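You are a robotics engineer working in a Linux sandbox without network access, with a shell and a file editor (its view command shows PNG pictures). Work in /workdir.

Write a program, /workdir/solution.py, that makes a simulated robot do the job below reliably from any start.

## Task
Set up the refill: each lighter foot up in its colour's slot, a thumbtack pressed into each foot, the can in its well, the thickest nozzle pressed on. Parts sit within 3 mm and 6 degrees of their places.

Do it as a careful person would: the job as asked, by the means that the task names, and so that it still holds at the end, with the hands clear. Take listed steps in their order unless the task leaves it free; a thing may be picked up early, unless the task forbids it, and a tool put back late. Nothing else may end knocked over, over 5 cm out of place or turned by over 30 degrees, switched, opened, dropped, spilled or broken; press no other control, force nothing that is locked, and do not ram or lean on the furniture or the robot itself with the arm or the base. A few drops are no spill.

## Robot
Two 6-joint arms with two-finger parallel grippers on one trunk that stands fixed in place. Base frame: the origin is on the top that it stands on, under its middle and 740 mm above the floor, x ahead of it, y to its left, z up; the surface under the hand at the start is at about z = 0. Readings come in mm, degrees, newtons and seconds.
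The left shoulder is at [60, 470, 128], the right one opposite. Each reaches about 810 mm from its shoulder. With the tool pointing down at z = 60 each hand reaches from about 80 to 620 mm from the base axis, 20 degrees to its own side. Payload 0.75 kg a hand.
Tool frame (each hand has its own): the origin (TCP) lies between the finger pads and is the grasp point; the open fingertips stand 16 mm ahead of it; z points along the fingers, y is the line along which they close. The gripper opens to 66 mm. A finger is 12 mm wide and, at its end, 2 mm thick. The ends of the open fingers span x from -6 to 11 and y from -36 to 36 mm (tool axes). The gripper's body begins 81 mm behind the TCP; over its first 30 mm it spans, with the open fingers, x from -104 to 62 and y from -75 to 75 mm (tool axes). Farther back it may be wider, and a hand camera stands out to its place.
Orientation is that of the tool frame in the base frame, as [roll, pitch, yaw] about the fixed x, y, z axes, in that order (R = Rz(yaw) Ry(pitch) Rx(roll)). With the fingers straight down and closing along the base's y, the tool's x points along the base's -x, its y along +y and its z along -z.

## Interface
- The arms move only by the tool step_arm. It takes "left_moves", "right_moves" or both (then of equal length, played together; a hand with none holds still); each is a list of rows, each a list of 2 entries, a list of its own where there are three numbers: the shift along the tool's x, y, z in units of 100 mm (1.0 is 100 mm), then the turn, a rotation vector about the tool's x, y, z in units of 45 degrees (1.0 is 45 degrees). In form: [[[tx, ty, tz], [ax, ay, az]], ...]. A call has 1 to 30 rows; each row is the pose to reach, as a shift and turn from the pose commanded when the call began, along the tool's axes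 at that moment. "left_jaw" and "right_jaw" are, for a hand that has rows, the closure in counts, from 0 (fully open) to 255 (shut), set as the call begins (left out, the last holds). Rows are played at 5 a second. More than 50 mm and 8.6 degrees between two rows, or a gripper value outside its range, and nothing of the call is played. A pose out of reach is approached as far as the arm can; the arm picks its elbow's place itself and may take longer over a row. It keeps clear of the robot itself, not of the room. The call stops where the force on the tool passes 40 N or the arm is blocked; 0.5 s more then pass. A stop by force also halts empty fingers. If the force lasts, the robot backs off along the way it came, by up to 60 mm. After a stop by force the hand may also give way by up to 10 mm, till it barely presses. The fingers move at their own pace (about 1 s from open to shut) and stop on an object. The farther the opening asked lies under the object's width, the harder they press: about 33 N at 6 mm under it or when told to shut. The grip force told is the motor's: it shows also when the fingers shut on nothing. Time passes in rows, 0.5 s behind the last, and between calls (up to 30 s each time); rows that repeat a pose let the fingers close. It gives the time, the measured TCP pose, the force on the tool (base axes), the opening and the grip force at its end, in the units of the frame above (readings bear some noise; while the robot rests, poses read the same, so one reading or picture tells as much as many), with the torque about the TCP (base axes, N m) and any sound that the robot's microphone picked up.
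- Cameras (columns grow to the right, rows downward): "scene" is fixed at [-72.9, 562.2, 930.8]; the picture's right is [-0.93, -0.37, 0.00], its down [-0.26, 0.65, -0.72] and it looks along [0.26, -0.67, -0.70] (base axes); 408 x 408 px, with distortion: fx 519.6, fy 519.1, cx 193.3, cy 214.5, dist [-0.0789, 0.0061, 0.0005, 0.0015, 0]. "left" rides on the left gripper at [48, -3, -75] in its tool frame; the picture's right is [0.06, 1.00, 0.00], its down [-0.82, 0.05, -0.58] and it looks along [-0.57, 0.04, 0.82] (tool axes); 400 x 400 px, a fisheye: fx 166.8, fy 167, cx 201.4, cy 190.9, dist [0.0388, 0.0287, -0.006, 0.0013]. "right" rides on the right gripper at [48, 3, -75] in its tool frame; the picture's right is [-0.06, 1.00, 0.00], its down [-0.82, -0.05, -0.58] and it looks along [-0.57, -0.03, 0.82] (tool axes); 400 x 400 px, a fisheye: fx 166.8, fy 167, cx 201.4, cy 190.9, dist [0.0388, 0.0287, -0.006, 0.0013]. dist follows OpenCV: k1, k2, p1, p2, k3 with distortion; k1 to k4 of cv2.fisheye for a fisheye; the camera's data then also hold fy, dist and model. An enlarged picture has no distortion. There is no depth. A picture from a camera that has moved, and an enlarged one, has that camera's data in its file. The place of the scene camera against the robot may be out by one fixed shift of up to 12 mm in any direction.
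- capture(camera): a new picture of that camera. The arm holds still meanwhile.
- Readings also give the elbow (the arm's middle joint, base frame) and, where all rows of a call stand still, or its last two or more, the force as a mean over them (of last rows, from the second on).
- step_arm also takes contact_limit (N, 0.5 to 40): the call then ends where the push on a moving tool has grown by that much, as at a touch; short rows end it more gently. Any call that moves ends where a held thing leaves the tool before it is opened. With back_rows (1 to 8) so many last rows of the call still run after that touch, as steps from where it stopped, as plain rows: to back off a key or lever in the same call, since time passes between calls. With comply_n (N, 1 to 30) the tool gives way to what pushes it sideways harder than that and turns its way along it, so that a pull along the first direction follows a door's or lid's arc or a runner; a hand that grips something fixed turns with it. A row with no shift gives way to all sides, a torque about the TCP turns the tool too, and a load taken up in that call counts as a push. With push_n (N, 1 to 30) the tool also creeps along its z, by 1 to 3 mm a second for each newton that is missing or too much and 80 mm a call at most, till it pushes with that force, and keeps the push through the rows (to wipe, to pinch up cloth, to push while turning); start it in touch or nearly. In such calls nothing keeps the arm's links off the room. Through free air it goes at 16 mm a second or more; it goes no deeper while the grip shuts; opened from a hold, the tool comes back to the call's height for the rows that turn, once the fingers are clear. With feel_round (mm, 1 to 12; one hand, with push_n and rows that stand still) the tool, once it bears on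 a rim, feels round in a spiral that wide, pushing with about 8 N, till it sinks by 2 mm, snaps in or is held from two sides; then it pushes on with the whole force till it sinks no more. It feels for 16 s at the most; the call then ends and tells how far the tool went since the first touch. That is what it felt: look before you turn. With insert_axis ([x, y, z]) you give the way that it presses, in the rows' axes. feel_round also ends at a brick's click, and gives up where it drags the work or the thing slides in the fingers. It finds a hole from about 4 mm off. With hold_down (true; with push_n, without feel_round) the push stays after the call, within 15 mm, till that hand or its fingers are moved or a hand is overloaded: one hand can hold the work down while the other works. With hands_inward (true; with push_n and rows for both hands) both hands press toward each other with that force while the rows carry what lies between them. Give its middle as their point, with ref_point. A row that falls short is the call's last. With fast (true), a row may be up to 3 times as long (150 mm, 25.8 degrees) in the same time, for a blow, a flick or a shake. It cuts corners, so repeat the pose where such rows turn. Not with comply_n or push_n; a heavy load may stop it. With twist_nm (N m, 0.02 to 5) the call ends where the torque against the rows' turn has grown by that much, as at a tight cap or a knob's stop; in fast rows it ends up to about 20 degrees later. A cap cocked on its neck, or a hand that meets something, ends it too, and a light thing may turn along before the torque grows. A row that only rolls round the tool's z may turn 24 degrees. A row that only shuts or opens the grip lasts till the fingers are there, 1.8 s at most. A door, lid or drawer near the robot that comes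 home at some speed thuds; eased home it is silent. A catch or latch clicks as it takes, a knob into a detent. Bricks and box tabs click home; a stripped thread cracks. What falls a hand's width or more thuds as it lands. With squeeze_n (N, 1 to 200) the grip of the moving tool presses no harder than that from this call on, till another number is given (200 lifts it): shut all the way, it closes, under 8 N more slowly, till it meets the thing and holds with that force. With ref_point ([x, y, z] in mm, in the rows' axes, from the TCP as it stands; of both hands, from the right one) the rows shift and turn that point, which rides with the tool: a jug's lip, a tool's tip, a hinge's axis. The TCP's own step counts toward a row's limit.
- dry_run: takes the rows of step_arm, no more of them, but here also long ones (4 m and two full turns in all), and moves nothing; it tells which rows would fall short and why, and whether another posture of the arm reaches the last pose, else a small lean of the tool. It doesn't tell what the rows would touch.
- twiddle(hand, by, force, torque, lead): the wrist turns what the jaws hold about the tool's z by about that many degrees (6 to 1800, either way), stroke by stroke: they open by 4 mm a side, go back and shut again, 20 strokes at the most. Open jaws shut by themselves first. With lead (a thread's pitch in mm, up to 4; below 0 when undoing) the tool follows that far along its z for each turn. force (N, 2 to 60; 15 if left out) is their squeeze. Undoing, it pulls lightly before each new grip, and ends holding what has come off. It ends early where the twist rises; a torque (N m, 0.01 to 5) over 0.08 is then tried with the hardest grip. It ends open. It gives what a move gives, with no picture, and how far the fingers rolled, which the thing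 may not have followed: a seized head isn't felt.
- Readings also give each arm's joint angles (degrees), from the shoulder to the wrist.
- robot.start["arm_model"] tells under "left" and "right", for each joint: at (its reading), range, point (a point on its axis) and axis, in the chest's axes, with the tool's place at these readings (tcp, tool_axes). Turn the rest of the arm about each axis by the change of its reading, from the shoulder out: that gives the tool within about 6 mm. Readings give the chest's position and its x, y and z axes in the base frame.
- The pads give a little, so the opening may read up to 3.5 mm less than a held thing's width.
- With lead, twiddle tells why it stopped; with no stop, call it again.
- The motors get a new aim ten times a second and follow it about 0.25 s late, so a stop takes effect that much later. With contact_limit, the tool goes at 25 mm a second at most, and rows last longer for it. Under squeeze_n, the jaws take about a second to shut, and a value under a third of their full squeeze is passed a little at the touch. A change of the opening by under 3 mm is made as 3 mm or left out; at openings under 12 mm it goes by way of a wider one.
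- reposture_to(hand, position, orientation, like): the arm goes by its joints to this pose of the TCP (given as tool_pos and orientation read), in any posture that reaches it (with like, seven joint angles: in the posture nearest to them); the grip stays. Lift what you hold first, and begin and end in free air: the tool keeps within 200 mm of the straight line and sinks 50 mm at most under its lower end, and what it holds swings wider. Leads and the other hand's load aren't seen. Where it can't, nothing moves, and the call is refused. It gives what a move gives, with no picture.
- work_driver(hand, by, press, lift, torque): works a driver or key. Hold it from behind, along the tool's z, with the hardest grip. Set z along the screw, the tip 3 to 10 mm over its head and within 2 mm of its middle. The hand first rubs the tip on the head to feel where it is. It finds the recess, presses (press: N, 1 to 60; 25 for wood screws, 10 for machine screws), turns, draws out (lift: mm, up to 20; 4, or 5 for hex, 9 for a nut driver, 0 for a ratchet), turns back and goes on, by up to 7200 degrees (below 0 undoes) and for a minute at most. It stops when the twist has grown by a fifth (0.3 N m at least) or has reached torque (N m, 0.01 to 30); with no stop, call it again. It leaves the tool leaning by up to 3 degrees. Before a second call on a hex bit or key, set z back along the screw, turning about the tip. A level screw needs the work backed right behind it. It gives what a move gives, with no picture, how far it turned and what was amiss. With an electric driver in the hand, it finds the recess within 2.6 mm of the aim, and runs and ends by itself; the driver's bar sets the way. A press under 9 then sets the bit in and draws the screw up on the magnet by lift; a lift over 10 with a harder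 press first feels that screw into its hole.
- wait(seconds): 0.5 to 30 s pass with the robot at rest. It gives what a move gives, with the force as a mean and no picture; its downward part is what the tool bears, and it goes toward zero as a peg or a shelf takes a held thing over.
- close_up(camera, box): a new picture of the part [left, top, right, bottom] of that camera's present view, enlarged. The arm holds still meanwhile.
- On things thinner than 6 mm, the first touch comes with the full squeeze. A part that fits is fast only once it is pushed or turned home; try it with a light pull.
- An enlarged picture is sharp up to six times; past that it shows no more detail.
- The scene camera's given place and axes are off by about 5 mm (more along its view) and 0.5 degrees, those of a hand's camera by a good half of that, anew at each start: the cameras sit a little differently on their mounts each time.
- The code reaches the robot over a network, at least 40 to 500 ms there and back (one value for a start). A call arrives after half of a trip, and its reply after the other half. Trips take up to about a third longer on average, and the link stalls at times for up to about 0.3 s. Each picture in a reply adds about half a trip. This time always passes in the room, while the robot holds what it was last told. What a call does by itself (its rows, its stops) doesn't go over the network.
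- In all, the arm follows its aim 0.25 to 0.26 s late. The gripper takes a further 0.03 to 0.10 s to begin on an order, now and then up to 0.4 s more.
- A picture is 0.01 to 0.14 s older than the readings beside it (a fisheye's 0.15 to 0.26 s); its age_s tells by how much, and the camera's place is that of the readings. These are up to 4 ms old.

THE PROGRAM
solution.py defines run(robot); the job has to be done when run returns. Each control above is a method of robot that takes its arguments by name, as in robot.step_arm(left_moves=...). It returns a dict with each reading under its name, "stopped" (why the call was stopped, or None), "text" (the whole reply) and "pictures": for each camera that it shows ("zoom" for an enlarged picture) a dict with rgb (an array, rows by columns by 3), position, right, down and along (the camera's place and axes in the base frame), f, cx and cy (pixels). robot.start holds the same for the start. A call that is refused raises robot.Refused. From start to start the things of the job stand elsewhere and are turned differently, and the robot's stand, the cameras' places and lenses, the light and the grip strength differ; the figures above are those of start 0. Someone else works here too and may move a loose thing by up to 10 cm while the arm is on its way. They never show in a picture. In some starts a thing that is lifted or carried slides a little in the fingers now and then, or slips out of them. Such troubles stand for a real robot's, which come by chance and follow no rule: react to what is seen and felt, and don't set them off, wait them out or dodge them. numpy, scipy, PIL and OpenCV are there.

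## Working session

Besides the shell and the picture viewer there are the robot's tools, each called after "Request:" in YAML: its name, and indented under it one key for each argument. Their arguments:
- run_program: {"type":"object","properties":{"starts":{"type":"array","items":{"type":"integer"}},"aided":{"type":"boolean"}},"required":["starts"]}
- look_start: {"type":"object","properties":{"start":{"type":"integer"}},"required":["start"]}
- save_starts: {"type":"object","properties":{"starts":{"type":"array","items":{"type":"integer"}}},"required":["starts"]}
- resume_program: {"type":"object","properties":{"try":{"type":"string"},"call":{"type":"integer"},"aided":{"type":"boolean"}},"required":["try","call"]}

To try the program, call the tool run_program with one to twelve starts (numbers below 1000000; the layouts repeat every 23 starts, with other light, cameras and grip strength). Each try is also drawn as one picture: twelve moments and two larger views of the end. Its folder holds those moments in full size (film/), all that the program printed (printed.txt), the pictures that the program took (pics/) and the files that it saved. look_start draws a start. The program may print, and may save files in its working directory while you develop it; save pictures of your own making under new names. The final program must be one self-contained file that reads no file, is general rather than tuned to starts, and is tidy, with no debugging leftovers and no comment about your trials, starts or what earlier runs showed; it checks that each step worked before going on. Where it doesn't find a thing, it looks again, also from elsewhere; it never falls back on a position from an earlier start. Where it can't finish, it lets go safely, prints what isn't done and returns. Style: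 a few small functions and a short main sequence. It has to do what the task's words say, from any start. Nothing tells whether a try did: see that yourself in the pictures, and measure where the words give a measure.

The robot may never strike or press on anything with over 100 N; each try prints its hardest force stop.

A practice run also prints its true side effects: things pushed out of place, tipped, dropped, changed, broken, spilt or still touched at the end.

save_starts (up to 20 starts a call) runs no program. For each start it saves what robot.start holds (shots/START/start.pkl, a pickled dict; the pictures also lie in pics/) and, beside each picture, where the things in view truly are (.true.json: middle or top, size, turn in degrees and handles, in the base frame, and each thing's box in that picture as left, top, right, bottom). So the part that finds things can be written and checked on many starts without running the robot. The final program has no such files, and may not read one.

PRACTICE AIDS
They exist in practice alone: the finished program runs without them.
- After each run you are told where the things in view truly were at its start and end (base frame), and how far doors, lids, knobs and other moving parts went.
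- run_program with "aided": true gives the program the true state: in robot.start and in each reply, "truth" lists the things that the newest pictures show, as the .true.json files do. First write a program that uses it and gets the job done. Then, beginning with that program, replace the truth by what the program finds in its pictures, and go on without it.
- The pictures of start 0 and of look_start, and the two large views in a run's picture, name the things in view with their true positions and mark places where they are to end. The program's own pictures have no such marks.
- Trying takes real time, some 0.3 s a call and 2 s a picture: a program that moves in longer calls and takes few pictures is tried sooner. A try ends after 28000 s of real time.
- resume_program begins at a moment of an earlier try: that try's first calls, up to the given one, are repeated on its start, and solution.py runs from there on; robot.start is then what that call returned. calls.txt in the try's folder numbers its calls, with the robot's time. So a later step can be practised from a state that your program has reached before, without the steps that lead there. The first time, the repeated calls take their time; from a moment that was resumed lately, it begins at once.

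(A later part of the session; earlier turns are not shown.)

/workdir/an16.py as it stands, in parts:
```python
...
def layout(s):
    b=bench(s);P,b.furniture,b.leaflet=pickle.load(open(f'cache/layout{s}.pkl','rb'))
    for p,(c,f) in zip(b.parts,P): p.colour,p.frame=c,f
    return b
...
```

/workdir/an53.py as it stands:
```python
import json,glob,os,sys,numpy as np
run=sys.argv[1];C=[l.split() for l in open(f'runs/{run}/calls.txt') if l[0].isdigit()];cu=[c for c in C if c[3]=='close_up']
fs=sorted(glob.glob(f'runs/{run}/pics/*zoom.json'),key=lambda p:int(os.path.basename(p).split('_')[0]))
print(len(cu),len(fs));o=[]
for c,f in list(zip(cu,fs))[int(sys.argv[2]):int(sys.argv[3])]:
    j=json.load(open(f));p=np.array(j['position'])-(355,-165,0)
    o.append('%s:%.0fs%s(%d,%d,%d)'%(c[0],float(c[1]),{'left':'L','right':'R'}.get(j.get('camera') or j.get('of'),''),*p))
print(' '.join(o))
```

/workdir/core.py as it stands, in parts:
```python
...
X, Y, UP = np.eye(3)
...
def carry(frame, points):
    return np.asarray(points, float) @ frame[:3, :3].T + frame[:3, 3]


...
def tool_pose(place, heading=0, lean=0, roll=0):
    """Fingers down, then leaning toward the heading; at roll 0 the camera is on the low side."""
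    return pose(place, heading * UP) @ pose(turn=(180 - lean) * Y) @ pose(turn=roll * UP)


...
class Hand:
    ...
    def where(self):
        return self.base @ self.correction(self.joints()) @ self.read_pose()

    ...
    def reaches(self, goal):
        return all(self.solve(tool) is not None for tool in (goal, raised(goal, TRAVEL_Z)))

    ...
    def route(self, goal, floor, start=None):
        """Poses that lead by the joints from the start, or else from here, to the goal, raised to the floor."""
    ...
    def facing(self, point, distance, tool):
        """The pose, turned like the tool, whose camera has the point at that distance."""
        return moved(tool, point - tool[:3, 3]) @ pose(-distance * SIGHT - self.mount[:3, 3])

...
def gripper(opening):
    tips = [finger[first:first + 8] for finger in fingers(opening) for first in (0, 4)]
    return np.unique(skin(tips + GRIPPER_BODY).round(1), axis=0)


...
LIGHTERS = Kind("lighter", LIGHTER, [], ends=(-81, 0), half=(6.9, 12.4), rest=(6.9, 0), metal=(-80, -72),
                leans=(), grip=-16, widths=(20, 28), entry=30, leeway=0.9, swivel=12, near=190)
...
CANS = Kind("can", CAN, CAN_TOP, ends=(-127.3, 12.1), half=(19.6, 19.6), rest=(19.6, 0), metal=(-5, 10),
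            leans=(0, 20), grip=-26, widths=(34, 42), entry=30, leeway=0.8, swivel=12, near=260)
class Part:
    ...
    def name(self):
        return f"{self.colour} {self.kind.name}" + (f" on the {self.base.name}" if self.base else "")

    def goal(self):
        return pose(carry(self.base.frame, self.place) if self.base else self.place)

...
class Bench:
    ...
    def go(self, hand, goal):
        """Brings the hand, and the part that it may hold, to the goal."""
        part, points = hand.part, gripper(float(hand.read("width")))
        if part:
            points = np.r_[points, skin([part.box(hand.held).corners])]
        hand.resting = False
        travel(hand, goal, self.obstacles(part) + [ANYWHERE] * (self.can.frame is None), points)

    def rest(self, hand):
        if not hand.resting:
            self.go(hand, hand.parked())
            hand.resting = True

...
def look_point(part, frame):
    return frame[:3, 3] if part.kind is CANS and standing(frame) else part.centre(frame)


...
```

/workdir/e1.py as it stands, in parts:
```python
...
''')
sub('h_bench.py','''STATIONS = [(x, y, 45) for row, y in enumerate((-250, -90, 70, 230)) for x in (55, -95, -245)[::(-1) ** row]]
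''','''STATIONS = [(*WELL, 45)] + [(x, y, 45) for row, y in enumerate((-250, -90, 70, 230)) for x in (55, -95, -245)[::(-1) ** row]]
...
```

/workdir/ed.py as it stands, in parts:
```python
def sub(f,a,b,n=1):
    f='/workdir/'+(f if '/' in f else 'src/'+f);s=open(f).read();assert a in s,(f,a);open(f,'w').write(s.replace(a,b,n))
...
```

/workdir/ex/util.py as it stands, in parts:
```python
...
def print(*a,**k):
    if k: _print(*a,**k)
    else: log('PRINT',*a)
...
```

```bash
cd /workdir && python an53.py 062_start114 0 400 | tr ' ' '\n' | awk -F: '$1>=1240 && $1<=1440' | tr '\n' ' '; echo; cat lg.sh; cat ex/full2.py | head -60; cat build.sh
```

```text
1245:2176s(-109,-68,266) 1246:2176s(0,127,241) 1255:2188s(4,-3,241) 1256:2188s(5,191,186) 1257:2188s(4,-3,241) 1266:2198s(5,44,242) 1267:2198s(7,243,188) 1268:2198s(5,44,242) 1292:2255s(5,44,246) 1293:2255s(5,238,190) 1294:2255s(5,44,246) 1303:2266s(4,97,242) 1304:2266s(5,291,184) 1305:2266s(4,97,242) 1314:2278s(-104,-3,213) 1315:2279s(5,190,189) 1324:2288s(-102,46,214) 1325:2288s(6,244,187) 1334:2298s(-104,95,213) 1335:2298s(5,291,183) 1344:2310s(-108,-70,252) 1345:2310s(-1,125,207) 1354:2320s(-105,-69,268) 1355:2320s(0,128,244) 1377:2348s(-103,95,213) 1378:2348s(6,292,183) 1434:2430s(-103,94,214) 1435:2430s(4,290,183) 
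#!/bin/bash
# lg.sh start [from-regex] : compact log of the newest run of that start
f=$(ls -d /workdir/runs/*_start$1 | tail -1)/log.txt
sed -n "/${2:-survey}/,\$p" $f | sed 's/  */ /g; s/\[ /[/g; s/-0\. /0 /g; s/-0\.\]/0]/g; s/\. / /g; s/\.\]/]/g' | cut -c1-230
_mb=map_bench
def map_bench(bench,views):
    _mb(bench,views);log('leaflet',bench.leaflet.corners[[0,2]].round().tolist(),'clutter',[(b.corners.mean(0).round().tolist(),(2*b.half).round().tolist()) for b in bench.furniture[15:]])
    dump('map',dict(views=[dict(v.__dict__) for v in views],leaflet=bench.leaflet.__dict__,furniture=[b.__dict__ for b in bench.furniture]))
_pl=Hand.play
def play(self,steps,**k):
    w=self.where();q=self.joints();r=_pl(self,steps,**k)
    if r and 'force' in r: log('FORCE STOP from',tl(w),q,'steps',steps[0],steps[-1],len(steps),'now',tl(self.where()),self.joints(),[f.name for f in traceback.extract_stack()[-9:-1]])
    return r
Hand.play=play
run=wrap(run)
#!/bin/bash
# build.sh experiment.py -> solution.py = core + experiment
cd /workdir; cat src/[a-y]_*.py > core.py; cat core.py ex/util.py "$@" > solution.py
```

```bash
cd /workdir && cat runs/062_start116/printed.txt; grep -l "other arm" runs/*/printed.txt; cat src/i_grasp.py
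```

```text
Trouble: the right arm was stopped: stopped in row 3 (right hand): the force on the tool passed its limit at 42 N (the readings are from after the stop); the commanded pose is now the measured one.
The refill is set up.
runs/062_start114/printed.txt


# ---------------------------------------------------------------- choosing a grasp

PAD = np.array([(x, 0, 16.7 - back) for back in np.arange(0, 40, 0.5)
                for x in np.linspace(-1.2 - 0.475 * back, 8.9 + 0.266 * back, 15)])
SPARE_SPOTS = np.array([(x, y, 0) for x in range(-260, 70, 20) for y in range(-280, 260, 20)], float)
WORK_ZONE = Box((-160, -140, -20), (300, 300, 300))  # what the hands need round the rack


class Grasp(NamedTuple):
    hand: Hand
    held: np.ndarray  # the part in the tool frame
    opening: float


def pinch(point, depth, heading=0, lean=0, roll=0):
    """The tool pose with the point amid the pads and their lowest corner by the depth under it."""
    pad = carry(tool_pose(point, heading, lean, roll), PAD)
    middle = pad[np.abs(pad[:, 2] - pad[:, 2].min() - depth) < 0.6].mean(0)
    return tool_pose(2 * point - middle, heading, lean, roll)


def handy_grasps(part, frame, hand):
    """Ways to take the part by the end that goes up, the handiest first."""
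    point = carry(frame, part.kind.grip * UP)
    if standing(frame):
        headings = sorted(range(-180, 180, 20), key=abs)
        tools = [pinch(point, 4.5, heading, lean) for lean in part.kind.leans for heading in headings]
    else:
        depth = point[2] - part.level(frame)
        tools = [pinch(point, depth, bearing(-frame[:3, 2]), lean, 180) for lean in (40, 30, 20, 10, 0)]
    return [Grasp(hand, inverse(tool) @ frame, 2 * part.kind.half[1] + slack) for slack in (15, 7) for tool in tools]


def odd_grasps(part, hands):
    """Ways to take the part from all sides, also off the pads' middle or with one finger higher.
    Each comes with its drawback, in millimetres of room."""
    kind, frame = part.kind, part.frame
    span = 4.5 if standing(frame) or np.ptp(kind.ends) < 30 else 28
    for turn, lean, roll in itertools.product(range(0, 360, 15), (0, 8, 15, 23, 32, 42, 55), (0, 180)):
        heading = bearing(-frame[:3, 2]) + turn
        ahead, across = pose(turn=heading * UP)[:3, :2].T
        askew = min(abs(across @ frame[:3, 2]), 1)
        width = 2 * kind.half[1] * np.sqrt(1 - askew ** 2) + np.ptp(kind.ends) * askew
        if width > 50 or roll and not lean:
            continue
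        if standing(frame):
            point, depth = carry(frame, kind.grip * UP), 4.5
        else:
            point = part.middle() * askew + part.centre(frame) * (1 - askew)
            depth = point[2] - part.level(frame)
        tool = pinch(point, depth, heading, lean, roll)
        for hand, slack, shift, tilt in itertools.product(hands, (15, 7), (0, 1, -1), (0, 1, -1)):
            rise = abs(tilt) * 0.1 * (width + slack)
            aimed = pose(point + shift * span * ahead + rise * UP, 12 * tilt * ahead) @ pose(-point) @ tool
            drawback = 1.2 * askew + lean / 50 + 0.9 * (abs(shift) + abs(tilt) + (slack < 10)) + 1.5 * hands.index(hand)
            yield drawback, Grasp(hand, inverse(aimed) @ frame, width + slack)


def look_point(part, frame):
    return frame[:3, 3] if part.kind is CANS and standing(frame) else part.centre(frame)


def hover_pose(part, frame, grasp):
    """From here, turned as for the grasp, the hand takes its last look."""
    return grasp.hand.facing(look_point(part, frame), min(part.kind.near, 190), frame @ inverse(grasp.held))


def workable(part, frame, grasp, obstacles, least=1):
    """The room that the hand has to look at the part in this frame and come down on it; None if that is too little."""
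    hand, points, spares = grasp.hand, gripper(round(grasp.opening)), []
    tool, hover = frame @ inverse(grasp.held), hover_pose(part, frame, grasp)
    for stop in (tool, backed(tool, 20), backed(tool, 45), hover):
        spares.append(room(stop, points, obstacles))
        if spares[-1] <= least:
            return None
    seen = in_sight(carry(hover, hand.mount[:3, 3]), look_point(part, frame), obstacles)
    return min(spares) if seen and hand.reaches(tool) and hand.reaches(hover) else None


def catches(tool, opening):
    """Whether the fingertips would come down beside a bracket or its screw and shut against it."""
    tips = carry(tool, [[(x, y, 16.7) for x in (-1.2, 3.8, 8.9)] for y in np.linspace(-0.5, 0.5, 9) * opening])
    bracket = np.where(tips[..., 2] < 3.5, -BRACKETS.distance(tips * [1, 1, 0] - 9 * UP), -9)
    screw = np.where(tips[..., 2] < 4.5, 3.5 - length(np.abs(tips[..., :2]) - SCREW), -9)
    return any(inside.max() > -1.5 and inside[[0, -1]].max() < 2 for inside in (bracket, screw))


def admitted(bench, frame, grasp):
    """Whether the grasp is free to shut, hasn't failed here before, and the robot itself has nothing against it."""
    tool = frame @ inverse(grasp.held)
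    return (not catches(tool, grasp.opening) and all(length(gap(tool, missed)) > 5 for missed in bench.missed)
            and grasp.hand.admits(tool))


def seating(bench, part, held, slope=0.2, spare=-2):
    """The part's goal, turned about its axis so that the right hand can bring it there with room to spare; else None.
    Over another part the fingers have to slope down."""
    goals = [part.goal() @ pose(turn=turn * UP) for turn in range(0, 360, 180 if part.kind is LIGHTERS else 15)]
    tools = [goal @ inverse(held) for goal in goals]
    if tools[0][2, 0] > 0.1 or abs(tools[0][2, 1]) > 0.3 or part.base and tools[0][2, 2] > -slope:
        return None
    points, obstacles = gripper(2 * part.kind.half[1] + 15), bench.obstacles(part, part.base)
    for tool in sorted(tools, key=lambda tool: abs(bearing(tool[:3, 2] - tool[:3, 0])))[:7]:
        if room(tool, points, obstacles) > spare and bench.right.reaches(tool):
            return tool @ held
    return None


def final_grasp(bench, part):
    """A grasp in which the right hand can take the part straight to its place."""
    obstacles, spare = bench.obstacles(part), 1 if part.tries < 2 else -1.5
    for grasp in handy_grasps(part, part.frame, bench.right):
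        if (workable(part, part.frame, grasp, obstacles) and seating(bench, part, grasp.held, 0.3, spare) is not None
                and admitted(bench, part.frame, grasp)):
            return grasp
    return None


def easiest_grasp(bench, part, *but):
    """The grasp by either hand that has the most room for its drawback, and the measure of that."""
    obstacles = [box for box in bench.obstacles(part, *but) if box.distance(part.middle()) < 330]
    best, best_ease = None, -14
    for drawback, grasp in sorted(odd_grasps(part, [bench.right, bench.left]), key=lambda way: way[0]):
        least = max(best_ease + drawback + 0.2, -8)
        spare = workable(part, part.frame, grasp, obstacles, least) if least < 4 else None
        if spare is not None and admitted(bench, part.frame, grasp):
            best, best_ease = grasp, min(spare, 4) - drawback
    return best, best_ease


def laid(part, grasp, middle, heading):
    """The part on the table at that spot. What stands on its head is tipped, so that it falls over."""
    place = part.frame
    if place[2, 2] < -0.7:
        tool = place @ inverse(grasp.held)
        place = moved(place, 0, np.copysign(50, tool[2, 0] - 0.1) * tool[:3, 1])
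    place = moved(place, 0, (heading - (45 if standing(place) else bearing(-place[:3, 2]))) * UP)
    return moved(place, (middle - part.middle(place)) * [1, 1, 0] - part.level(place) * UP)


def spare_spots(bench, part, obstacles):
    """Free spots on the table, the best first: for the can far from the work, for the others near by."""
    free = np.min([box.distance(SPARE_SPOTS + 5 * UP) for box in obstacles if box is not TABLE], 0)
    if part.kind is CANS and standing(part.frame):
        costs = -np.minimum(free, 3 * WORK_ZONE.distance(SPARE_SPOTS))
    else:
        away = length(SPARE_SPOTS - part.middle())
        costs = np.maximum(away, 200 - 2 * away) - 20 * np.minimum(free - np.ptp(part.kind.ends) / 2 - 30, 0)
        costs += 200 * (length(SPARE_SPOTS - carry(bench.right.base, SHOULDER)) < 240)
        costs += 200 * (SPARE_SPOTS[:, 0] < -230) + 2 * np.maximum(0, -150 - SPARE_SPOTS[:, 1])  # toward the edges
    costs += sum(300 * (length((SPARE_SPOTS - spot)[:, :2]) < 45) for spot in part.laid_at)
    return [SPARE_SPOTS[index] for index in np.argsort(costs) if free[index] > 12]


def spare_place(bench, part, grasp):
    """A free place to which the hand can take the part, and from which the right hand can take it on."""
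    obstacles = bench.obstacles(part)
    later = obstacles + [lighter.box(lighter.goal(), 14) for lighter in bench.lighters]
    spots = spare_spots(bench, part, later)
    for onward, headings in ((0, (45, 0, 90, -45)), (0, (135, 180)), (4, (135, 180, 0, -45, -135, -90))):
        for middle, heading in itertools.product(spots, headings):
            place = laid(part, grasp, middle, heading)
            then = handy_grasps(part, place, bench.right)[onward]
            if (workable(part, place, then, later) and workable(part, place, grasp, obstacles, -1) is not None
                    and admitted(bench, place, grasp) and admitted(bench, place, then)):
                return place
    return part.frame


# ---------------------------------------------------------------- picking up and putting down

def holding(hand, part):
    low, high = part.kind.widths
    return low < hand.read("width") < high


def last_look(bench, part, grasp):
    """Hovers over the part and finds it once more. Gives the line of sight, scaled to a rise of 1."""
    hand, kind, frame = grasp.hand, part.kind, part.frame
    hand.jaws(66)
    bench.go(hand, hover_pose(part, frame, grasp))
    hand.wait(1)
    upright_can = kind is CANS and standing(frame)
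    view = hand.look(look_point(part, frame), 45 if upright_can else 12 + np.ptp(kind.ends) / 2)
    found, score = refit([view], part, frame, (10, 10, 0, 0, 0, 0) if abs(frame[2, 2]) > 0.7 else ON_TABLE)
    rival = 0 if upright_can else max([0] + [fit[1] for fit in bench.sightings(part, [view])])
    cramped = room(found @ inverse(grasp.held), gripper(round(grasp.opening)), bench.obstacles(part)) < -11
    if score < max(0.65, rival - 0.04) or length(gap(frame, found)) > 15 or cramped:
        raise Trouble(f"the {part.name} isn't as it was")
    part.frame, part.hints = found, [found]
    sight = view.camera[:3, 3] - look_point(part, found)
    return sight / sight[2]


def touch_down(part, grasp, sight):
    """Lowers the open fingers round the lying part till they touch.
    The part lies where the line of sight meets that level."""
    hand = grasp.hand
    for _ in range(3):
        tool = part.frame @ inverse(grasp.held)
        hand.close_in(moved(tool, 5 * UP), 0.8 if grasp.opening < 32 else 1.5)
        shift = hand.push(tool, 3.5) * sight
        part.frame = moved(part.frame, shift)
        miss = (gap(hand.where(), tool)[:3] + shift) @ np.cross(tool[:3, 1], UP)
        if abs(miss) < 2 * part.kind.leeway or shift[2] < -3:
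            break
    hand.ease_off()


def lift(part, grasp):
    hand = grasp.hand
    hand.held = moved(grasp.held, (inverse(hand.where()) @ part.frame - grasp.held)[:3, 3] * [1, 0, 1])
    if holding(hand, part):
        hand.move(backed(hand.where(), 48), 0.5)
    if not holding(hand, part):
        raise Trouble(f"the {part.name} isn't in the hand")
    hand.part, hand.grasp = part, grasp


def pick(bench, part, grasp):
    hand = grasp.hand
    bench.use(hand)
    bench.missed.append(part.frame @ inverse(grasp.held))
    sight = last_look(bench, part, grasp)
    tool, upright = part.frame @ inverse(grasp.held), standing(part.frame)
    hand.jaws(grasp.opening)
    hand.move(backed(tool, 45), 0.6)
    hand.move(backed(tool, 13), 0.25)
    if upright:
        hand.close_in(tool, 2 * part.kind.leeway)
    else:
        touch_down(part, grasp, sight)
    hand.grip(gently=upright and part.kind is NOZZLES)
    lift(part, grasp)
    bench.missed.pop()


def fish(bench, part):
    """Takes the part by its head from the well's floor.
    The fingers get that deep only by sliding down the rim as they shut."""
    hand, mouth = bench.right, np.array([*WELL, RACK_TOP - 3])
    slant = 1.5 * np.cross(carry(part.frame, (part.kind.ends[1] - 2) * UP) - mouth, UP)
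    tool = moved(tool_pose(mouth, (bearing(part.frame[:3, 2]) + 90) % 180 - 90), 0, slant) @ pose((-3.5, 0, 7))
    hand.jaws(18)
    bench.go(hand, moved(tool, 45 * UP))
    hand.close_in(moved(tool, 14 * UP), 0.5)
    for opening in (18, 14.6, 11.2, 7.8):
        hand.jaws(opening)
        hand.push(moved(hand.where(), -6 * UP), 9)
    hand.grip(gently=False)
    hand.ease_off()
    lift(part, Grasp(hand, inverse(tool) @ part.frame, 18))


def release(hand, width):
    """Opens the fingers a little and draws them back."""
    hand.ease_off()
    hand.jaws(min(width + 16, 66))
    hand.part = None
    hand.move(backed(hand.where(), 40), 0.6)


def put_down(bench, hand):
    """Lays the held part on a free place, or else back where it came from."""
    part, grip = hand.part, inverse(hand.grasp.held)
    bench.use(hand)
    place = spare_place(bench, part, hand.grasp)
    part.laid_at.append(part.middle(place))
    try:
        bench.go(hand, moved(place @ grip, 30 * UP))
    except NoWay:
        place = part.frame
        bench.go(hand, moved(place @ grip, 30 * UP))
    hand.move(moved(place @ grip, 10 * UP), 0.6)
    hand.push(place @ grip, 3)
    part.frame, part.hints, part.seated = place, [place], False
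    release(hand, hand.read("width"))


def wedged(part):
    """Whether the part lies between the rack's end and a screw, where the fingers can't get round it."""
    x, y = np.abs(part.middle()[:2])
    return x < 14 and 114 < y < SCREW[1] - 3 and part.level(part.frame) < 10


def sweep(bench, part):
    """Pushes the part along the rack's end till it lies free. The shut fingers slant, to get close to the wall."""
    side, ahead = np.sign(part.middle()[1]), np.copysign(1, part.frame[0, 3]) * X
    hand = bench.left if side > 0 else bench.right
    tool = pose(119 * side * Y, -32 * side * X) @ tool_pose((0, 0, 0)) @ pose((-3.8, 0, -16.7))
    start, end = moved(tool, -30 * ahead), moved(tool, 44 * ahead)
    if min(room(stop, gripper(0), bench.obstacles(part)) for stop in (start, end)) < -6:
        return
    bench.use(hand)
    hand.jaws(0)
    bench.go(hand, backed(start, 60))
    hand.move(backed(start, 25), 0.4)
    hand.close_in(moved(start, 7 * UP), 0.8)
    hand.slide(moved(end, (hand.push(start, 3.5) + 3) * UP))
    hand.move(backed(hand.where(), 48), 0.5)
    part.hints = [moved(part.frame, 50 * ahead)]
    find(bench, part)


def neighbours(bench, part):
    loose = [other for other in bench.parts if other is not part and other.frame is not None and not other.seated]
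    return [other for other in loose if other.box().distance(part.middle()) < 100]


def clear_away(bench, part):
    """Lays the part on a free place, or else a neighbour that leaves the hand too little room."""
    bench.rest(bench.left)
    if part.kind is TACKS and in_well(part.middle()):
        fish(bench, part)
        return put_down(bench, bench.right)
    if wedged(part):
        sweep(bench, part)
        bench.rest(bench.left)
    bench.rest(bench.right)
    grasp, ease = easiest_grasp(bench, part)
    for other in neighbours(bench, part) if ease < 0 else ():
        if min(easiest_grasp(bench, part, other)[1], easiest_grasp(bench, other)[1]) > ease + 1.5:
            return confirm(bench, other) and clear_away(bench, other)
    if grasp is None:
        raise Trouble(f"the {part.name} can't be gripped")
    pick(bench, part, grasp)
    return put_down(bench, grasp.hand)


def fetch(bench, part):
    """Takes the part into the right hand. Where it lies awkwardly, it is laid elsewhere first."""
    for _ in range(4):
        find(bench, part)
        bench.use(bench.right)
        grasp = final_grasp(bench, part)
        if grasp:
            return pick(bench, part, grasp)
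        clear_away(bench, part)
    raise Trouble(f"the {part.name} lies awkwardly")
```

```bash
cd /workdir && cat an51.py; sed -n 1,40p an16.py; cat src/e_shape.py | sed -n 1,110p
```

```text
from an16 import *
from an36 import mk
for s in (0,5,9,3):
    b=layout(s)
    for p in b.parts: p.frame=p.home;p.done=True
    for p in b.lighters:
        top=p.home[:3,3];o=[]
        for h in (0,-30,-60,-90,-120,30,60,90,180):
            g=b.right.facing(top,160,tool_pose(top,h,-11.5));o.append('%d:%s%.0f'%(h,'' if b.right.reaches(g) else 'X',room(g,gripper(66),b.obstacles())))
        print(s,top[1],*o)
ims=[]
for run in ('056_start101','057_start101'):
    e=[e for e in pickle.load(open(f'runs/{run}/views.pkl','rb')) if len(e)>4 and e[2]=='lighter' and len(e[1])==2 and e[5][2]==8][-1]
    v=mk(e[1][0]);v.covers=v.covers[:2];m=mask_of(v,e[3]);im=v.rgb*(170/np.mean(v.grey));ims+=[im[100:300,100:300],np.dstack([m*255]*3)[100:300,100:300]]
    print([(o.mean(0),cv2.contourArea(o[:,:2].astype(np.float32))) for o in blobs(v,m,87,50,2000)])
save('tmp/a.png',tile(ims,4,300))
from an12 import *
def layout(s):
    b=bench(s);P,b.furniture,b.leaflet=pickle.load(open(f'cache/layout{s}.pkl','rb'))
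    for p,(c,f) in zip(b.parts,P): p.colour,p.frame=c,f
    return b
def gtxt(p,g):
    if g is None: return 'NONE'
    T=p.frame@inverse(g.held);return '%s l%d h%d %s t%d o%d'%(g.hand.side[0].upper(),np.degrees(np.arccos(np.clip(-T[2,2],-1,1)))+.5,bearing(T[:3,2]-1e-3*T[:3,0]),'r0' if T[2,0]<0 else 'r180',np.degrees(np.arcsin(T[2,1])),g.opening)
def clear(b,p,o):
    t=time.time();g,e=easiest_grasp(b,p);s='%s%s'%(p.kind.name[:3],p.middle()[:2].astype(int))
    if e<1: o.append('%s %.1f %s %.0fs'%(s,e,gtxt(p,g),time.time()-t))
    if g is None: return False
    f=spare_place(b,p,g)
    if f is p.frame: o.append(s+' NOPLACE');return False
    p.frame=f;return True
if __name__=='__main__':
  for s in map(int,sys.argv[1:]):
    t=time.time();b=layout(s);o=[];n=0
    if WORK_ZONE.distance(b.can.middle())<0: clear(b,b.can,o);n+=1
    for p in (*b.tacks,b.nozzle):
        if p.frame is not None and SLOTS.distance(p.middle())<85 and not in_well(p.middle()): clear(b,p,o);n+=1
    for p in b.parts:
        if p.frame is None or in_well(p.middle()): continue
        for k in range(4):
            if final_grasp(b,p): break
            n+=1
            if not clear(b,p,o): break
        if k>1: o.append('%s x%d'%(p.kind.name[:3],k))
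        p.frame=p.goal();p.seated=True
    print(s,'%.0fs n%d'%(time.time()-t,n),' | '.join(o).replace('[ ','[').replace('  ',' '),flush=True)


# ---------------------------------------------------------------- shapes, and fitting them to pictures
# A shape is a list of convex pieces. A part's z points up once it is in its place.

def turned(*pieces, flat=1.0):
    """A solid of revolution from pieces of (height, radius), flattened along x."""
    angles = np.linspace(0, 2 * np.pi, 32, endpoint=False)
    return [np.concatenate([np.c_[flat * r * np.cos(angles), r * np.sin(angles), np.full(32, z)] for z, r in piece])
            for piece in pieces]


def block(low, high):
    return np.array(list(itertools.product(*zip(low, high))), float)


LIGHTER = turned([(0, 12.0), (-1, 12.4), (-70, 12.4)], flat=0.555)
TACK = turned([(0, 4.45), (0.8, 4.45), (2.3, 3.6), (3.7, 2.3)], [(3.7, 2.3), (9.8, 2)],
              [(9.8, 2), (10.4, 3), (11.4, 3.65), (12.1, 3.65), (12.9, 3.2), (13.1, 1.5)])
PIN = turned([(0, 0.55), (-7.6, 0.55), (-9, 0.05)])
NOZZLE = turned([(0, 3.7), (0.6, 3.8), (3.2, 3.65), (4.6, 2.65)], [(4.6, 2.65), (10.8, 2.55), (13, 1.7)])
CAN = turned([(-125.3, 19.3), (-12.6, 19.3)])
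CAN_TOP = turned([(-12.6, 19.6), (-9.5, 19.6)], [(-9.5, 17.5), (-2.3, 12.5)], [(-2.3, 13.55), (0, 13.55)],
                 [(0, 1.4), (12.1, 1.4)])
ON_TABLE = (10, 10, 0, 0, 0, 30)  # the spread of a thing that can only slide and turn on its support


def silhouette(view, frame, shape, bare=()):
    """Pairs of points close together on the shape's outline, as far as the view shows it beside the bare pieces."""
    def hull_of(piece):
        return piece[cv2.convexHull(view.pixels(carry(frame, piece)).astype(np.float32), returnPoints=False)[:, 0]]
    pairs = np.concatenate([polygon_edges(hull, np.ptp(hull, axis=0).max() / 30) for hull in map(hull_of, shape)])
    inner = cv2.erode(view.painted([carry(frame, piece) for piece in shape]).astype(np.uint8), np.ones((5, 5))) > 0
    return view.shown(frame, pairs, inner | view.painted([carry(frame, piece) for piece in bare], 1))


def outline_distances(mask):
    """How far each pixel lies outside the mask's outline; below zero inside."""
    outside, inside = (cv2.distanceTransform(side.astype(np.uint8), cv2.DIST_L2, 5) for side in (~mask, mask))
    return outside.clip(0, 400) - inside.clip(0, 400)


def fit_masks(views, masks, kind, frame, spread):
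    """Moves the outline of the kind's coloured part onto the masks' outlines."""
    fields = dict(zip(views, map(outline_distances, masks)))

    def match(view, at, _):
        return (silhouette(view, at, kind.shape, kind.bare)[:, 0],
                lambda pixels: map_coordinates(fields[view], pixels.T[::-1], float, 1, "nearest") / 8)
    return fit_pose(views, frame, spread, match, (15, 6, 2.2, 1.1))[0]


def dark_outline(view, kind, frame):
    """The share of the kind's outline along which the view is darker inside than outside."""
    ends = view.pixels(carry(frame, silhouette(view, frame, kind.shape)))
    across = normals_of(ends) * max(1.5, 0.7 / view.scale)
    outside, inside = (view.sample(ends[:, 0] + side * across).mean(-1) + 1 for side in (1, -1))
    return np.sum(outside > 1.25 * inside) / max(len(ends), 20)


def agreement(views, masks, kind, frame):
    """How well the kind's coloured part in this frame agrees with the masks (0 to 1).
    Highlights leave gaps in the black nozzle's mask, so its outline counts as well."""
    shared, joint = 0, 1
    pieces, bare = ([carry(frame, piece) for piece in shape] for shape in (kind.shape, kind.bare))
    for view, mask in zip(views, masks):
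        inside, near, shown = view.painted(pieces), view.painted(pieces, 12), ~(view.hidden() | view.painted(bare))
        shared += np.sum(inside & mask & shown)
        joint += np.sum((inside | mask & near) & shown)
    outline = np.mean([dark_outline(view, kind, frame) for view in views]) if kind is NOZZLES else 0
    return max(shared / joint, (shared / joint + outline) / 2)


def fit_silhouette(views, kind, frame, spread, reaches):
    """Moves the kind's outline onto the edges in the views."""
    return fit_edges(views, frame, spread, lambda view, at: silhouette(view, at, kind.shape + kind.bare), reaches)[0]


def find_pin(views, masks, kind, frame):
    """Fits a held thumbtack to the first view, tipped in several ways, and slides it along that view's ray
    till its pin lies on a thin streak in the second."""
    (front, side), fits = views, []
    for tip in (0, -17, 17, -32, 32):
        tipped = frame @ pose(6.5 * UP, tip * Y) @ pose(-6.5 * UP)
        guess = fit_masks([front], masks, kind, tipped, (1.5, 1, 1.5, 1.5, 1.5, 0))
        ray = guess[:3, 3] - front.camera[:3, 3]
        shifts = np.arange(-6, 6, 0.15)[:, None] * ray / length(ray)
        pins = carry(guess, np.linspace(-7.5, -3, 14)[:, None] * UP) + shifts[:, None]
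        left, middle, right = (side.sample(side.pixels(pins + across * side.camera[:3, 0])) for across in (-1, 0, 1))
        contrast = np.sqrt(((middle - left) * (middle - right)).sum(-1).clip(0))
        streak = gaussian_filter1d(np.percentile(contrast, 35, axis=1), 2)
        guess = moved(guess, shifts[np.argmax(streak)] * (streak.max() > 8))
        fits.append((agreement(views, masks, kind, guess) + min(streak.max(), 25) / 300 - 0.03 * (tip != 0), guess))
    return max(fits, key=lambda fit: fit[0])[1]


def mask_of(view, colour, seed=True):
    """Where the view shows the colour, without specks and without the holes that highlights and labels leave.
    The can's label parts its blue, so the blue patches that touch the seed are joined."""
    if colour == "black":
        value = cv2.GaussianBlur((view.rgb / view.grey).max(2), (0, 0), 0.8)
        around = cv2.morphologyEx(value, cv2.MORPH_CLOSE, np.ones((max(21, int(10 / view.scale) | 1),) * 2))
        mask = value < np.clip(0.45 * around, 0.24, 0.45)
    else:
        mask = cv2.morphologyEx(coloured(view, colour).astype(np.uint8), cv2.MORPH_CLOSE, np.ones((3, 3))) > 0
    mask = cv2.morphologyEx((mask & ~view.hidden()).astype(np.uint8), cv2.MORPH_OPEN, np.ones((3, 3)))
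    if colour == "blue" and np.any(mask & seed):
        mask = binary_propagation(mask & seed, mask=mask).astype(np.uint8)
        cv2.fillConvexPoly(mask, cv2.convexHull(cv2.findNonZero(mask)), 1)
    return binary_fill_holes(mask)
```

```bash
cd /workdir && cat > an54.py <<'EOF'
from an16 import *
from scipy.spatial import cKDTree
def wpose(b,p):
    h,point=b.left,p.goal()[:3,3]-27*UP*(p.kind is CANS)
    G=[h.facing(point,d,tool_pose(point,-90,53)) for d in range(220,400,30)]
    return next((g for g in G if h.reaches(g)),G[-1])
def ipose(b,p):
    l=p.kind is LIGHTERS;top=p.frame[:3,3] if l else look_point(p,p.frame)
    for h,le in ([(0,-11.5),(-30,-11.5)] if l else [(0,30)])+[(20,10),(-20,20)]:
        g=b.right.facing(top,160,tool_pose(top,h,le))
        if b.right.reaches(g): return g
def dist(A,B):
    return cKDTree(carry(A,gripper(66))).query(carry(B,gripper(66)))[0].min()
for s in (0,5,9):
    b=layout(s)
    for p in b.parts: p.frame=p.home;p.done=True
    print('layout',s)
    for a in b.parts:
        L=wpose(b,a);o=[]
        for c in b.parts:
            path=b.right.route(ipose(b,c),0,ipose(b,a))
            o.append('%4.0f%s'%(min(dist(L,t) for t in path),'*' if ipose(b,c)[1,3]>L[1,3]-90 else ' '))
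        print('%-16s y%4.0f'%(a.name[:16],L[1,3]),*o)
EOF
python an54.py
```

```text
layout 0
purple lighter   y 100   48     4*    0*   43     6*    1*   49    50 
yellow lighter   y 150   55    48    19*   49    41     6*   50    50 
red lighter      y 200   67    65    64    65    64    48    66    66 
green thumbtack  y 100   43     4*    1*   51     7*    0*   58    59 
green thumbtack  y 150   51    41    19*   58    51     7*   57    57 
green thumbtack  y 200   52    51    48    57    58    51    56    56 
blue can         y  35    0*    0*    1*    1*    1*    0*   50    48 
black nozzle on  y  35    1*    1*    1*    1*    1*    1*   46    51 
layout 5
purple lighter   y 100   48     4*    1*   44     6*    1*   50    50 
yellow lighter   y 150   55    48     4*   49    43     6*   51    51 
red lighter      y 200   55    55    48    50    49    41    52    52 
green thumbtack  y 100   44     4*    1*   51     7*    0*   58    59 
green thumbtack  y 150   51    43     4*   58    51     7*   57    57 
green thumbtack  y 200   52    51    41    57    58    51    56    56 
blue can         y  89   24     0*    0*   27     1*    1*  100   101 
black nozzle on  y 116   40     1*    1*   39     1*    1*  109   114 
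layout 9
purple lighter   y 100   48     4*    1*   43     6*    1*   49    50 
yellow lighter   y 150   55    48     4*   49    42     6*   50    50 
red lighter      y 200   54    55    48    49    49    41    51    51 
green thumbtack  y 100   43     4*    1*   51     7*    1*   58    58 
green thumbtack  y 150   51    42     4*   58    51     7*   57    57 
green thumbtack  y 200   52    51    41    57    58    51    56    56 
blue can         y  35    0*    0*    0*    1*    1*    0*   50    48 
black nozzle on  y  35    0*    1*    1*    1*    1*    1*   46    51 
```

```bash
cd /workdir && python - <<'EOF'
from ed import *
sub('h_bench.py','''        """Brings the hand, and the part that it may hold, to the goal."""
''','''        """Brings the hand, and the part that it may hold, to the goal. The left hand makes way for the right one."""
        if hand is self.right and goal[1, 3] > self.left.where()[1, 3] - 100:
            self.rest(self.left)
''')
EOF
./build.sh ex/full2.py; cp core.py solution.py; sed -i 's/L\[1,3\]-90/L[1,3]-100/' an54.py; python an54.py | tr -s ' ' | sed 's/[0-9]*\*/-/g'; python lint.py; awk 'length>120' core.py; timeout 500 python mock.py 83 | tail -5; cat mock.py | head -60
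```

```text
layout 0
purple lighter y 100 48 - - 43 - - 49 50 
yellow lighter y 150 55 48 - 49 41 - 50 50 
red lighter y 200 67 65 64 65 64 48 66 66 
green thumbtack y 100 43 - - 51 - - 58 59 
green thumbtack y 150 51 41 - 58 51 - 57 57 
green thumbtack y 200 52 51 48 57 58 51 56 56 
blue can y 35 - - - - - - 50 48 
black nozzle on y 35 - - - - - - 46 51 
layout 5
purple lighter y 100 48 - - 44 - - 50 50 
yellow lighter y 150 55 48 - 49 43 - 51 51 
red lighter y 200 55 55 48 50 49 41 52 52 
green thumbtack y 100 44 - - 51 - - 58 59 
green thumbtack y 150 51 43 - 58 51 - 57 57 
green thumbtack y 200 52 51 41 57 58 51 56 56 
blue can y 89 24 - - 27 - - 100 101 
black nozzle on y 116 40 - - 39 - - 109 114 
layout 9
purple lighter y 100 48 - - 43 - - 49 50 
yellow lighter y 150 55 48 - 49 42 - 50 50 
red lighter y 200 54 55 48 49 49 41 51 51 
green thumbtack y 100 43 - - 51 - - 58 58 
green thumbtack y 150 51 42 - 58 51 - 57 57 
green thumbtack y 200 52 51 41 57 58 51 56 56 
blue can y 35 - - - - - - 50 48 
black nozzle on y 35 - - - - - - 46 51 
unused run 1777
The refill is set up.
# smoke test of the control flow on an ideal kinematic robot: mock.py LAYOUT [seed for mishaps]
import sys,os,pickle,types,numpy as np,random
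D='/workdir/tmp/mock'+sys.argv[1];os.makedirs(D,exist_ok=True);os.chdir(D);sys.path.insert(0,'/workdir')
s=int(sys.argv[1]);rnd=random.Random(int(sys.argv[2])) if len(sys.argv)>2 else None
src=open('/workdir/solution.py').read();i=src.find('# ---- dev harness');core,har=(src[:i],src[i:]) if i>0 else (src,'')
G={'__name__':'sol'};exec(compile(core,'solution.py','exec'),G);globals().update({k:v for k,v in G.items() if k[0]!='_'})
S=pickle.load(open(f'/workdir/shots/{s}/start.pkl','rb'));P,furn,leaf=pickle.load(open(f'/workdir/cache/layout{s%23}.pkl','rb'))
W=[dict(colour=c,frame=f) for c,f in P if f is not None];HS={};HELD={}
class Robot:
    start=S;Refused=type('Refused',(Exception,),{});state={k:v for k,v in S.items() if k!='pictures'}
    def wait(r,seconds): r.state=dict(r.state,time_s=r.state['time_s']+seconds,stopped=None,heard=None,text='');return r.state
    def dry_run(r,**k): return {'text':'ok'}
    def reposture_to(r,hand,position,orientation,like):
        r.state=dict(r.state,stopped=None,heard=None,text='',**{hand+'_tool_pos':position,hand+'_orientation':orientation,hand+'_joint angles':like});return r.state
    def step_arm(r,**k):
        side='left' if 'left_moves' in k else 'right';h=HS[side];rows=k[side+'_moves'];assert 0<len(rows)<=30
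        d=np.diff(np.r_[np.zeros((1,2,3)),rows],axis=0);assert length(d[:,0]).max()<.5 and length(d[:,1]).max()*45<8.9,(length(d[:,0]).max(),length(d[:,1]).max()*45)
        T=h.read_pose()@pose(np.multiply(rows[-1][0],100),np.multiply(rows[-1][1],45));st=dict(r.state,stopped=None,heard=None,text='');st['time_s']+=.5+len(rows)/5
        q=h.solve(h.base@T,-25);st[side+'_contact_force']=[0,0,0.]
        if q is not None: st[side+'_joint angles']=np.insert(q,2,0).tolist()
        st[side+'_tool_pos']=T[:3,3].tolist();st[side+'_orientation']=Rotation.from_matrix(T[:3,:3]).as_euler('xyz',True).tolist();T=h.base@T
        if carry(T,np.vstack(fingers(20)))[:,2].min()<.2: st[side+'_contact_force']=[0,0,6.]
        if side in HELD:
            w,held=HELD[side];w['frame']=T@held;z=w['frame'][2,3];home=next((p for p in B0[0].parts if p.colour==w['colour'] and length(p.goal()[:2,3]-w['frame'][:2,3])<3),None) if standing(w['frame']) and w['frame'][0,3]>-9 and abs(w['frame'][1,3])<99 else None
            if home and z<home.goal()[2,3]+.8: st[side+'_contact_force']=[0,0,6.5 if k.get('squeeze_n') else 40];st['heard']='snap';w['frame'][2,3]=home.goal()[2,3];HELD[side]=(dict(w),held)
            if rnd and rnd.random()<.02 and not home and z>100 and w['colour'] in('green','black'):
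                w['frame']=lying((*(T[:2,3]+[rnd.gauss(0,40),rnd.gauss(0,40)]),4.45),rnd.uniform(0,360),4) if rnd.random()<.6 or w['colour']=='black' else pose((-60,T[1,3],13.1),180*X)
                if RACK[0].distance(w['frame'][:3,3])<3: w['frame'][2,3]+=36
                del HELD[side];st['stopped']='the held thing left the tool';st[side+'_width']=0.
        j=k.get(side+'_jaw')
        if j==255:
            w=min(W,key=lambda w:length(w['frame'][:3,3]-T[:3,3])*(.3 if w['colour'] not in('green','black') else 1)+50*(w['colour']!=WANT[0]));HELD[side]=w,inverse(T)@w['frame'];st[side+'_width']={'green':7.5,'black':4,'blue':38}.get(w['colour'],24)
        elif j is not None:
            st[side+'_width']=66*(1-j/255);w=HELD.pop(side,[None])[0]
            if w and -.95<w['frame'][2,2]<.7: w['frame']=lying((*w['frame'][:2,3],{'green':4.45,'black':3.8,'blue':19.6}.get(w['colour'],6.9)),bearing(-w['frame'][:3,2]))
        r.state=st;return st
WANT=[None];B0=[None]
def look(h,point,radius):
    v=View(dict(rgb=np.zeros((40,40,3),np.uint8),f=40,cx=20,cy=20),h.where()@h.seat());v.grey=np.ones(3);v.scale=1;v.point,v.radius=point,radius;return v
def spot(v,p): return [(w['frame'].copy(),.9) for w in W if w['colour']==p.colour and length((p.middle(w['frame'])-v.point)[:2])<v.radius and not(standing(w['frame']) and w['frame'][2,3]>80 and RACK[0].distance(w['frame'][:3,3]*[1,1,0])<0)]
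def refit(views,p,f,spread):
    WANT[0]=p.colour;w=min((w for w in W if w['colour']==p.colour),key=lambda w:length(w['frame'][:3,3]-f[:3,3]));F=w['frame'].copy()
    if abs(F[2,2])>.7: F=moved(f,F[:3,3]-f[:3,3])
    return F,.9*(length(F[:3,3]-f[:3,3])<12)
init=Bench.__init__
def binit(b,r):
    init(b,r);B0[0]=b;HS.update(left=b.left,right=b.right)
def learn(h):
    key='_'.join(str(x) for x in S['pictures']['right']['position']);h.base=pickle.load(open(f'/workdir/cache/{h.side}_{key}.pkl','rb'))[1];h.grey=np.ones(3)
Bench.__init__=binit;Hand.look=look;Hand.correction=lambda *a:np.eye(4)
G.update(blobs=lambda *a:[],mask_of=lambda *a:None,spot=spot,refit=refit,find_leaflet=lambda v:leaf,find_clutter=lambda *a:furn[15:],slot_colours=lambda v:[c for c,f in P[:3]],learn_arm=learn)
exec(compile('\n'*core.count('\n')+har,'solution.py','exec'),G);G['note']=lambda *a:None;G.get('CAP',[0])[0]=9000
G['run'](Robot())
if har: os.system("grep -E 'PRINT|end real|Error' log.txt | cut -c1-140 | tail -12")
```

```bash
cd /workdir && cmp core.py solution.py && cp core.py tmp/core_064.py && rm -rf tmp/src_064 && cp -r src tmp/src_064
```

```text
(no output)
```

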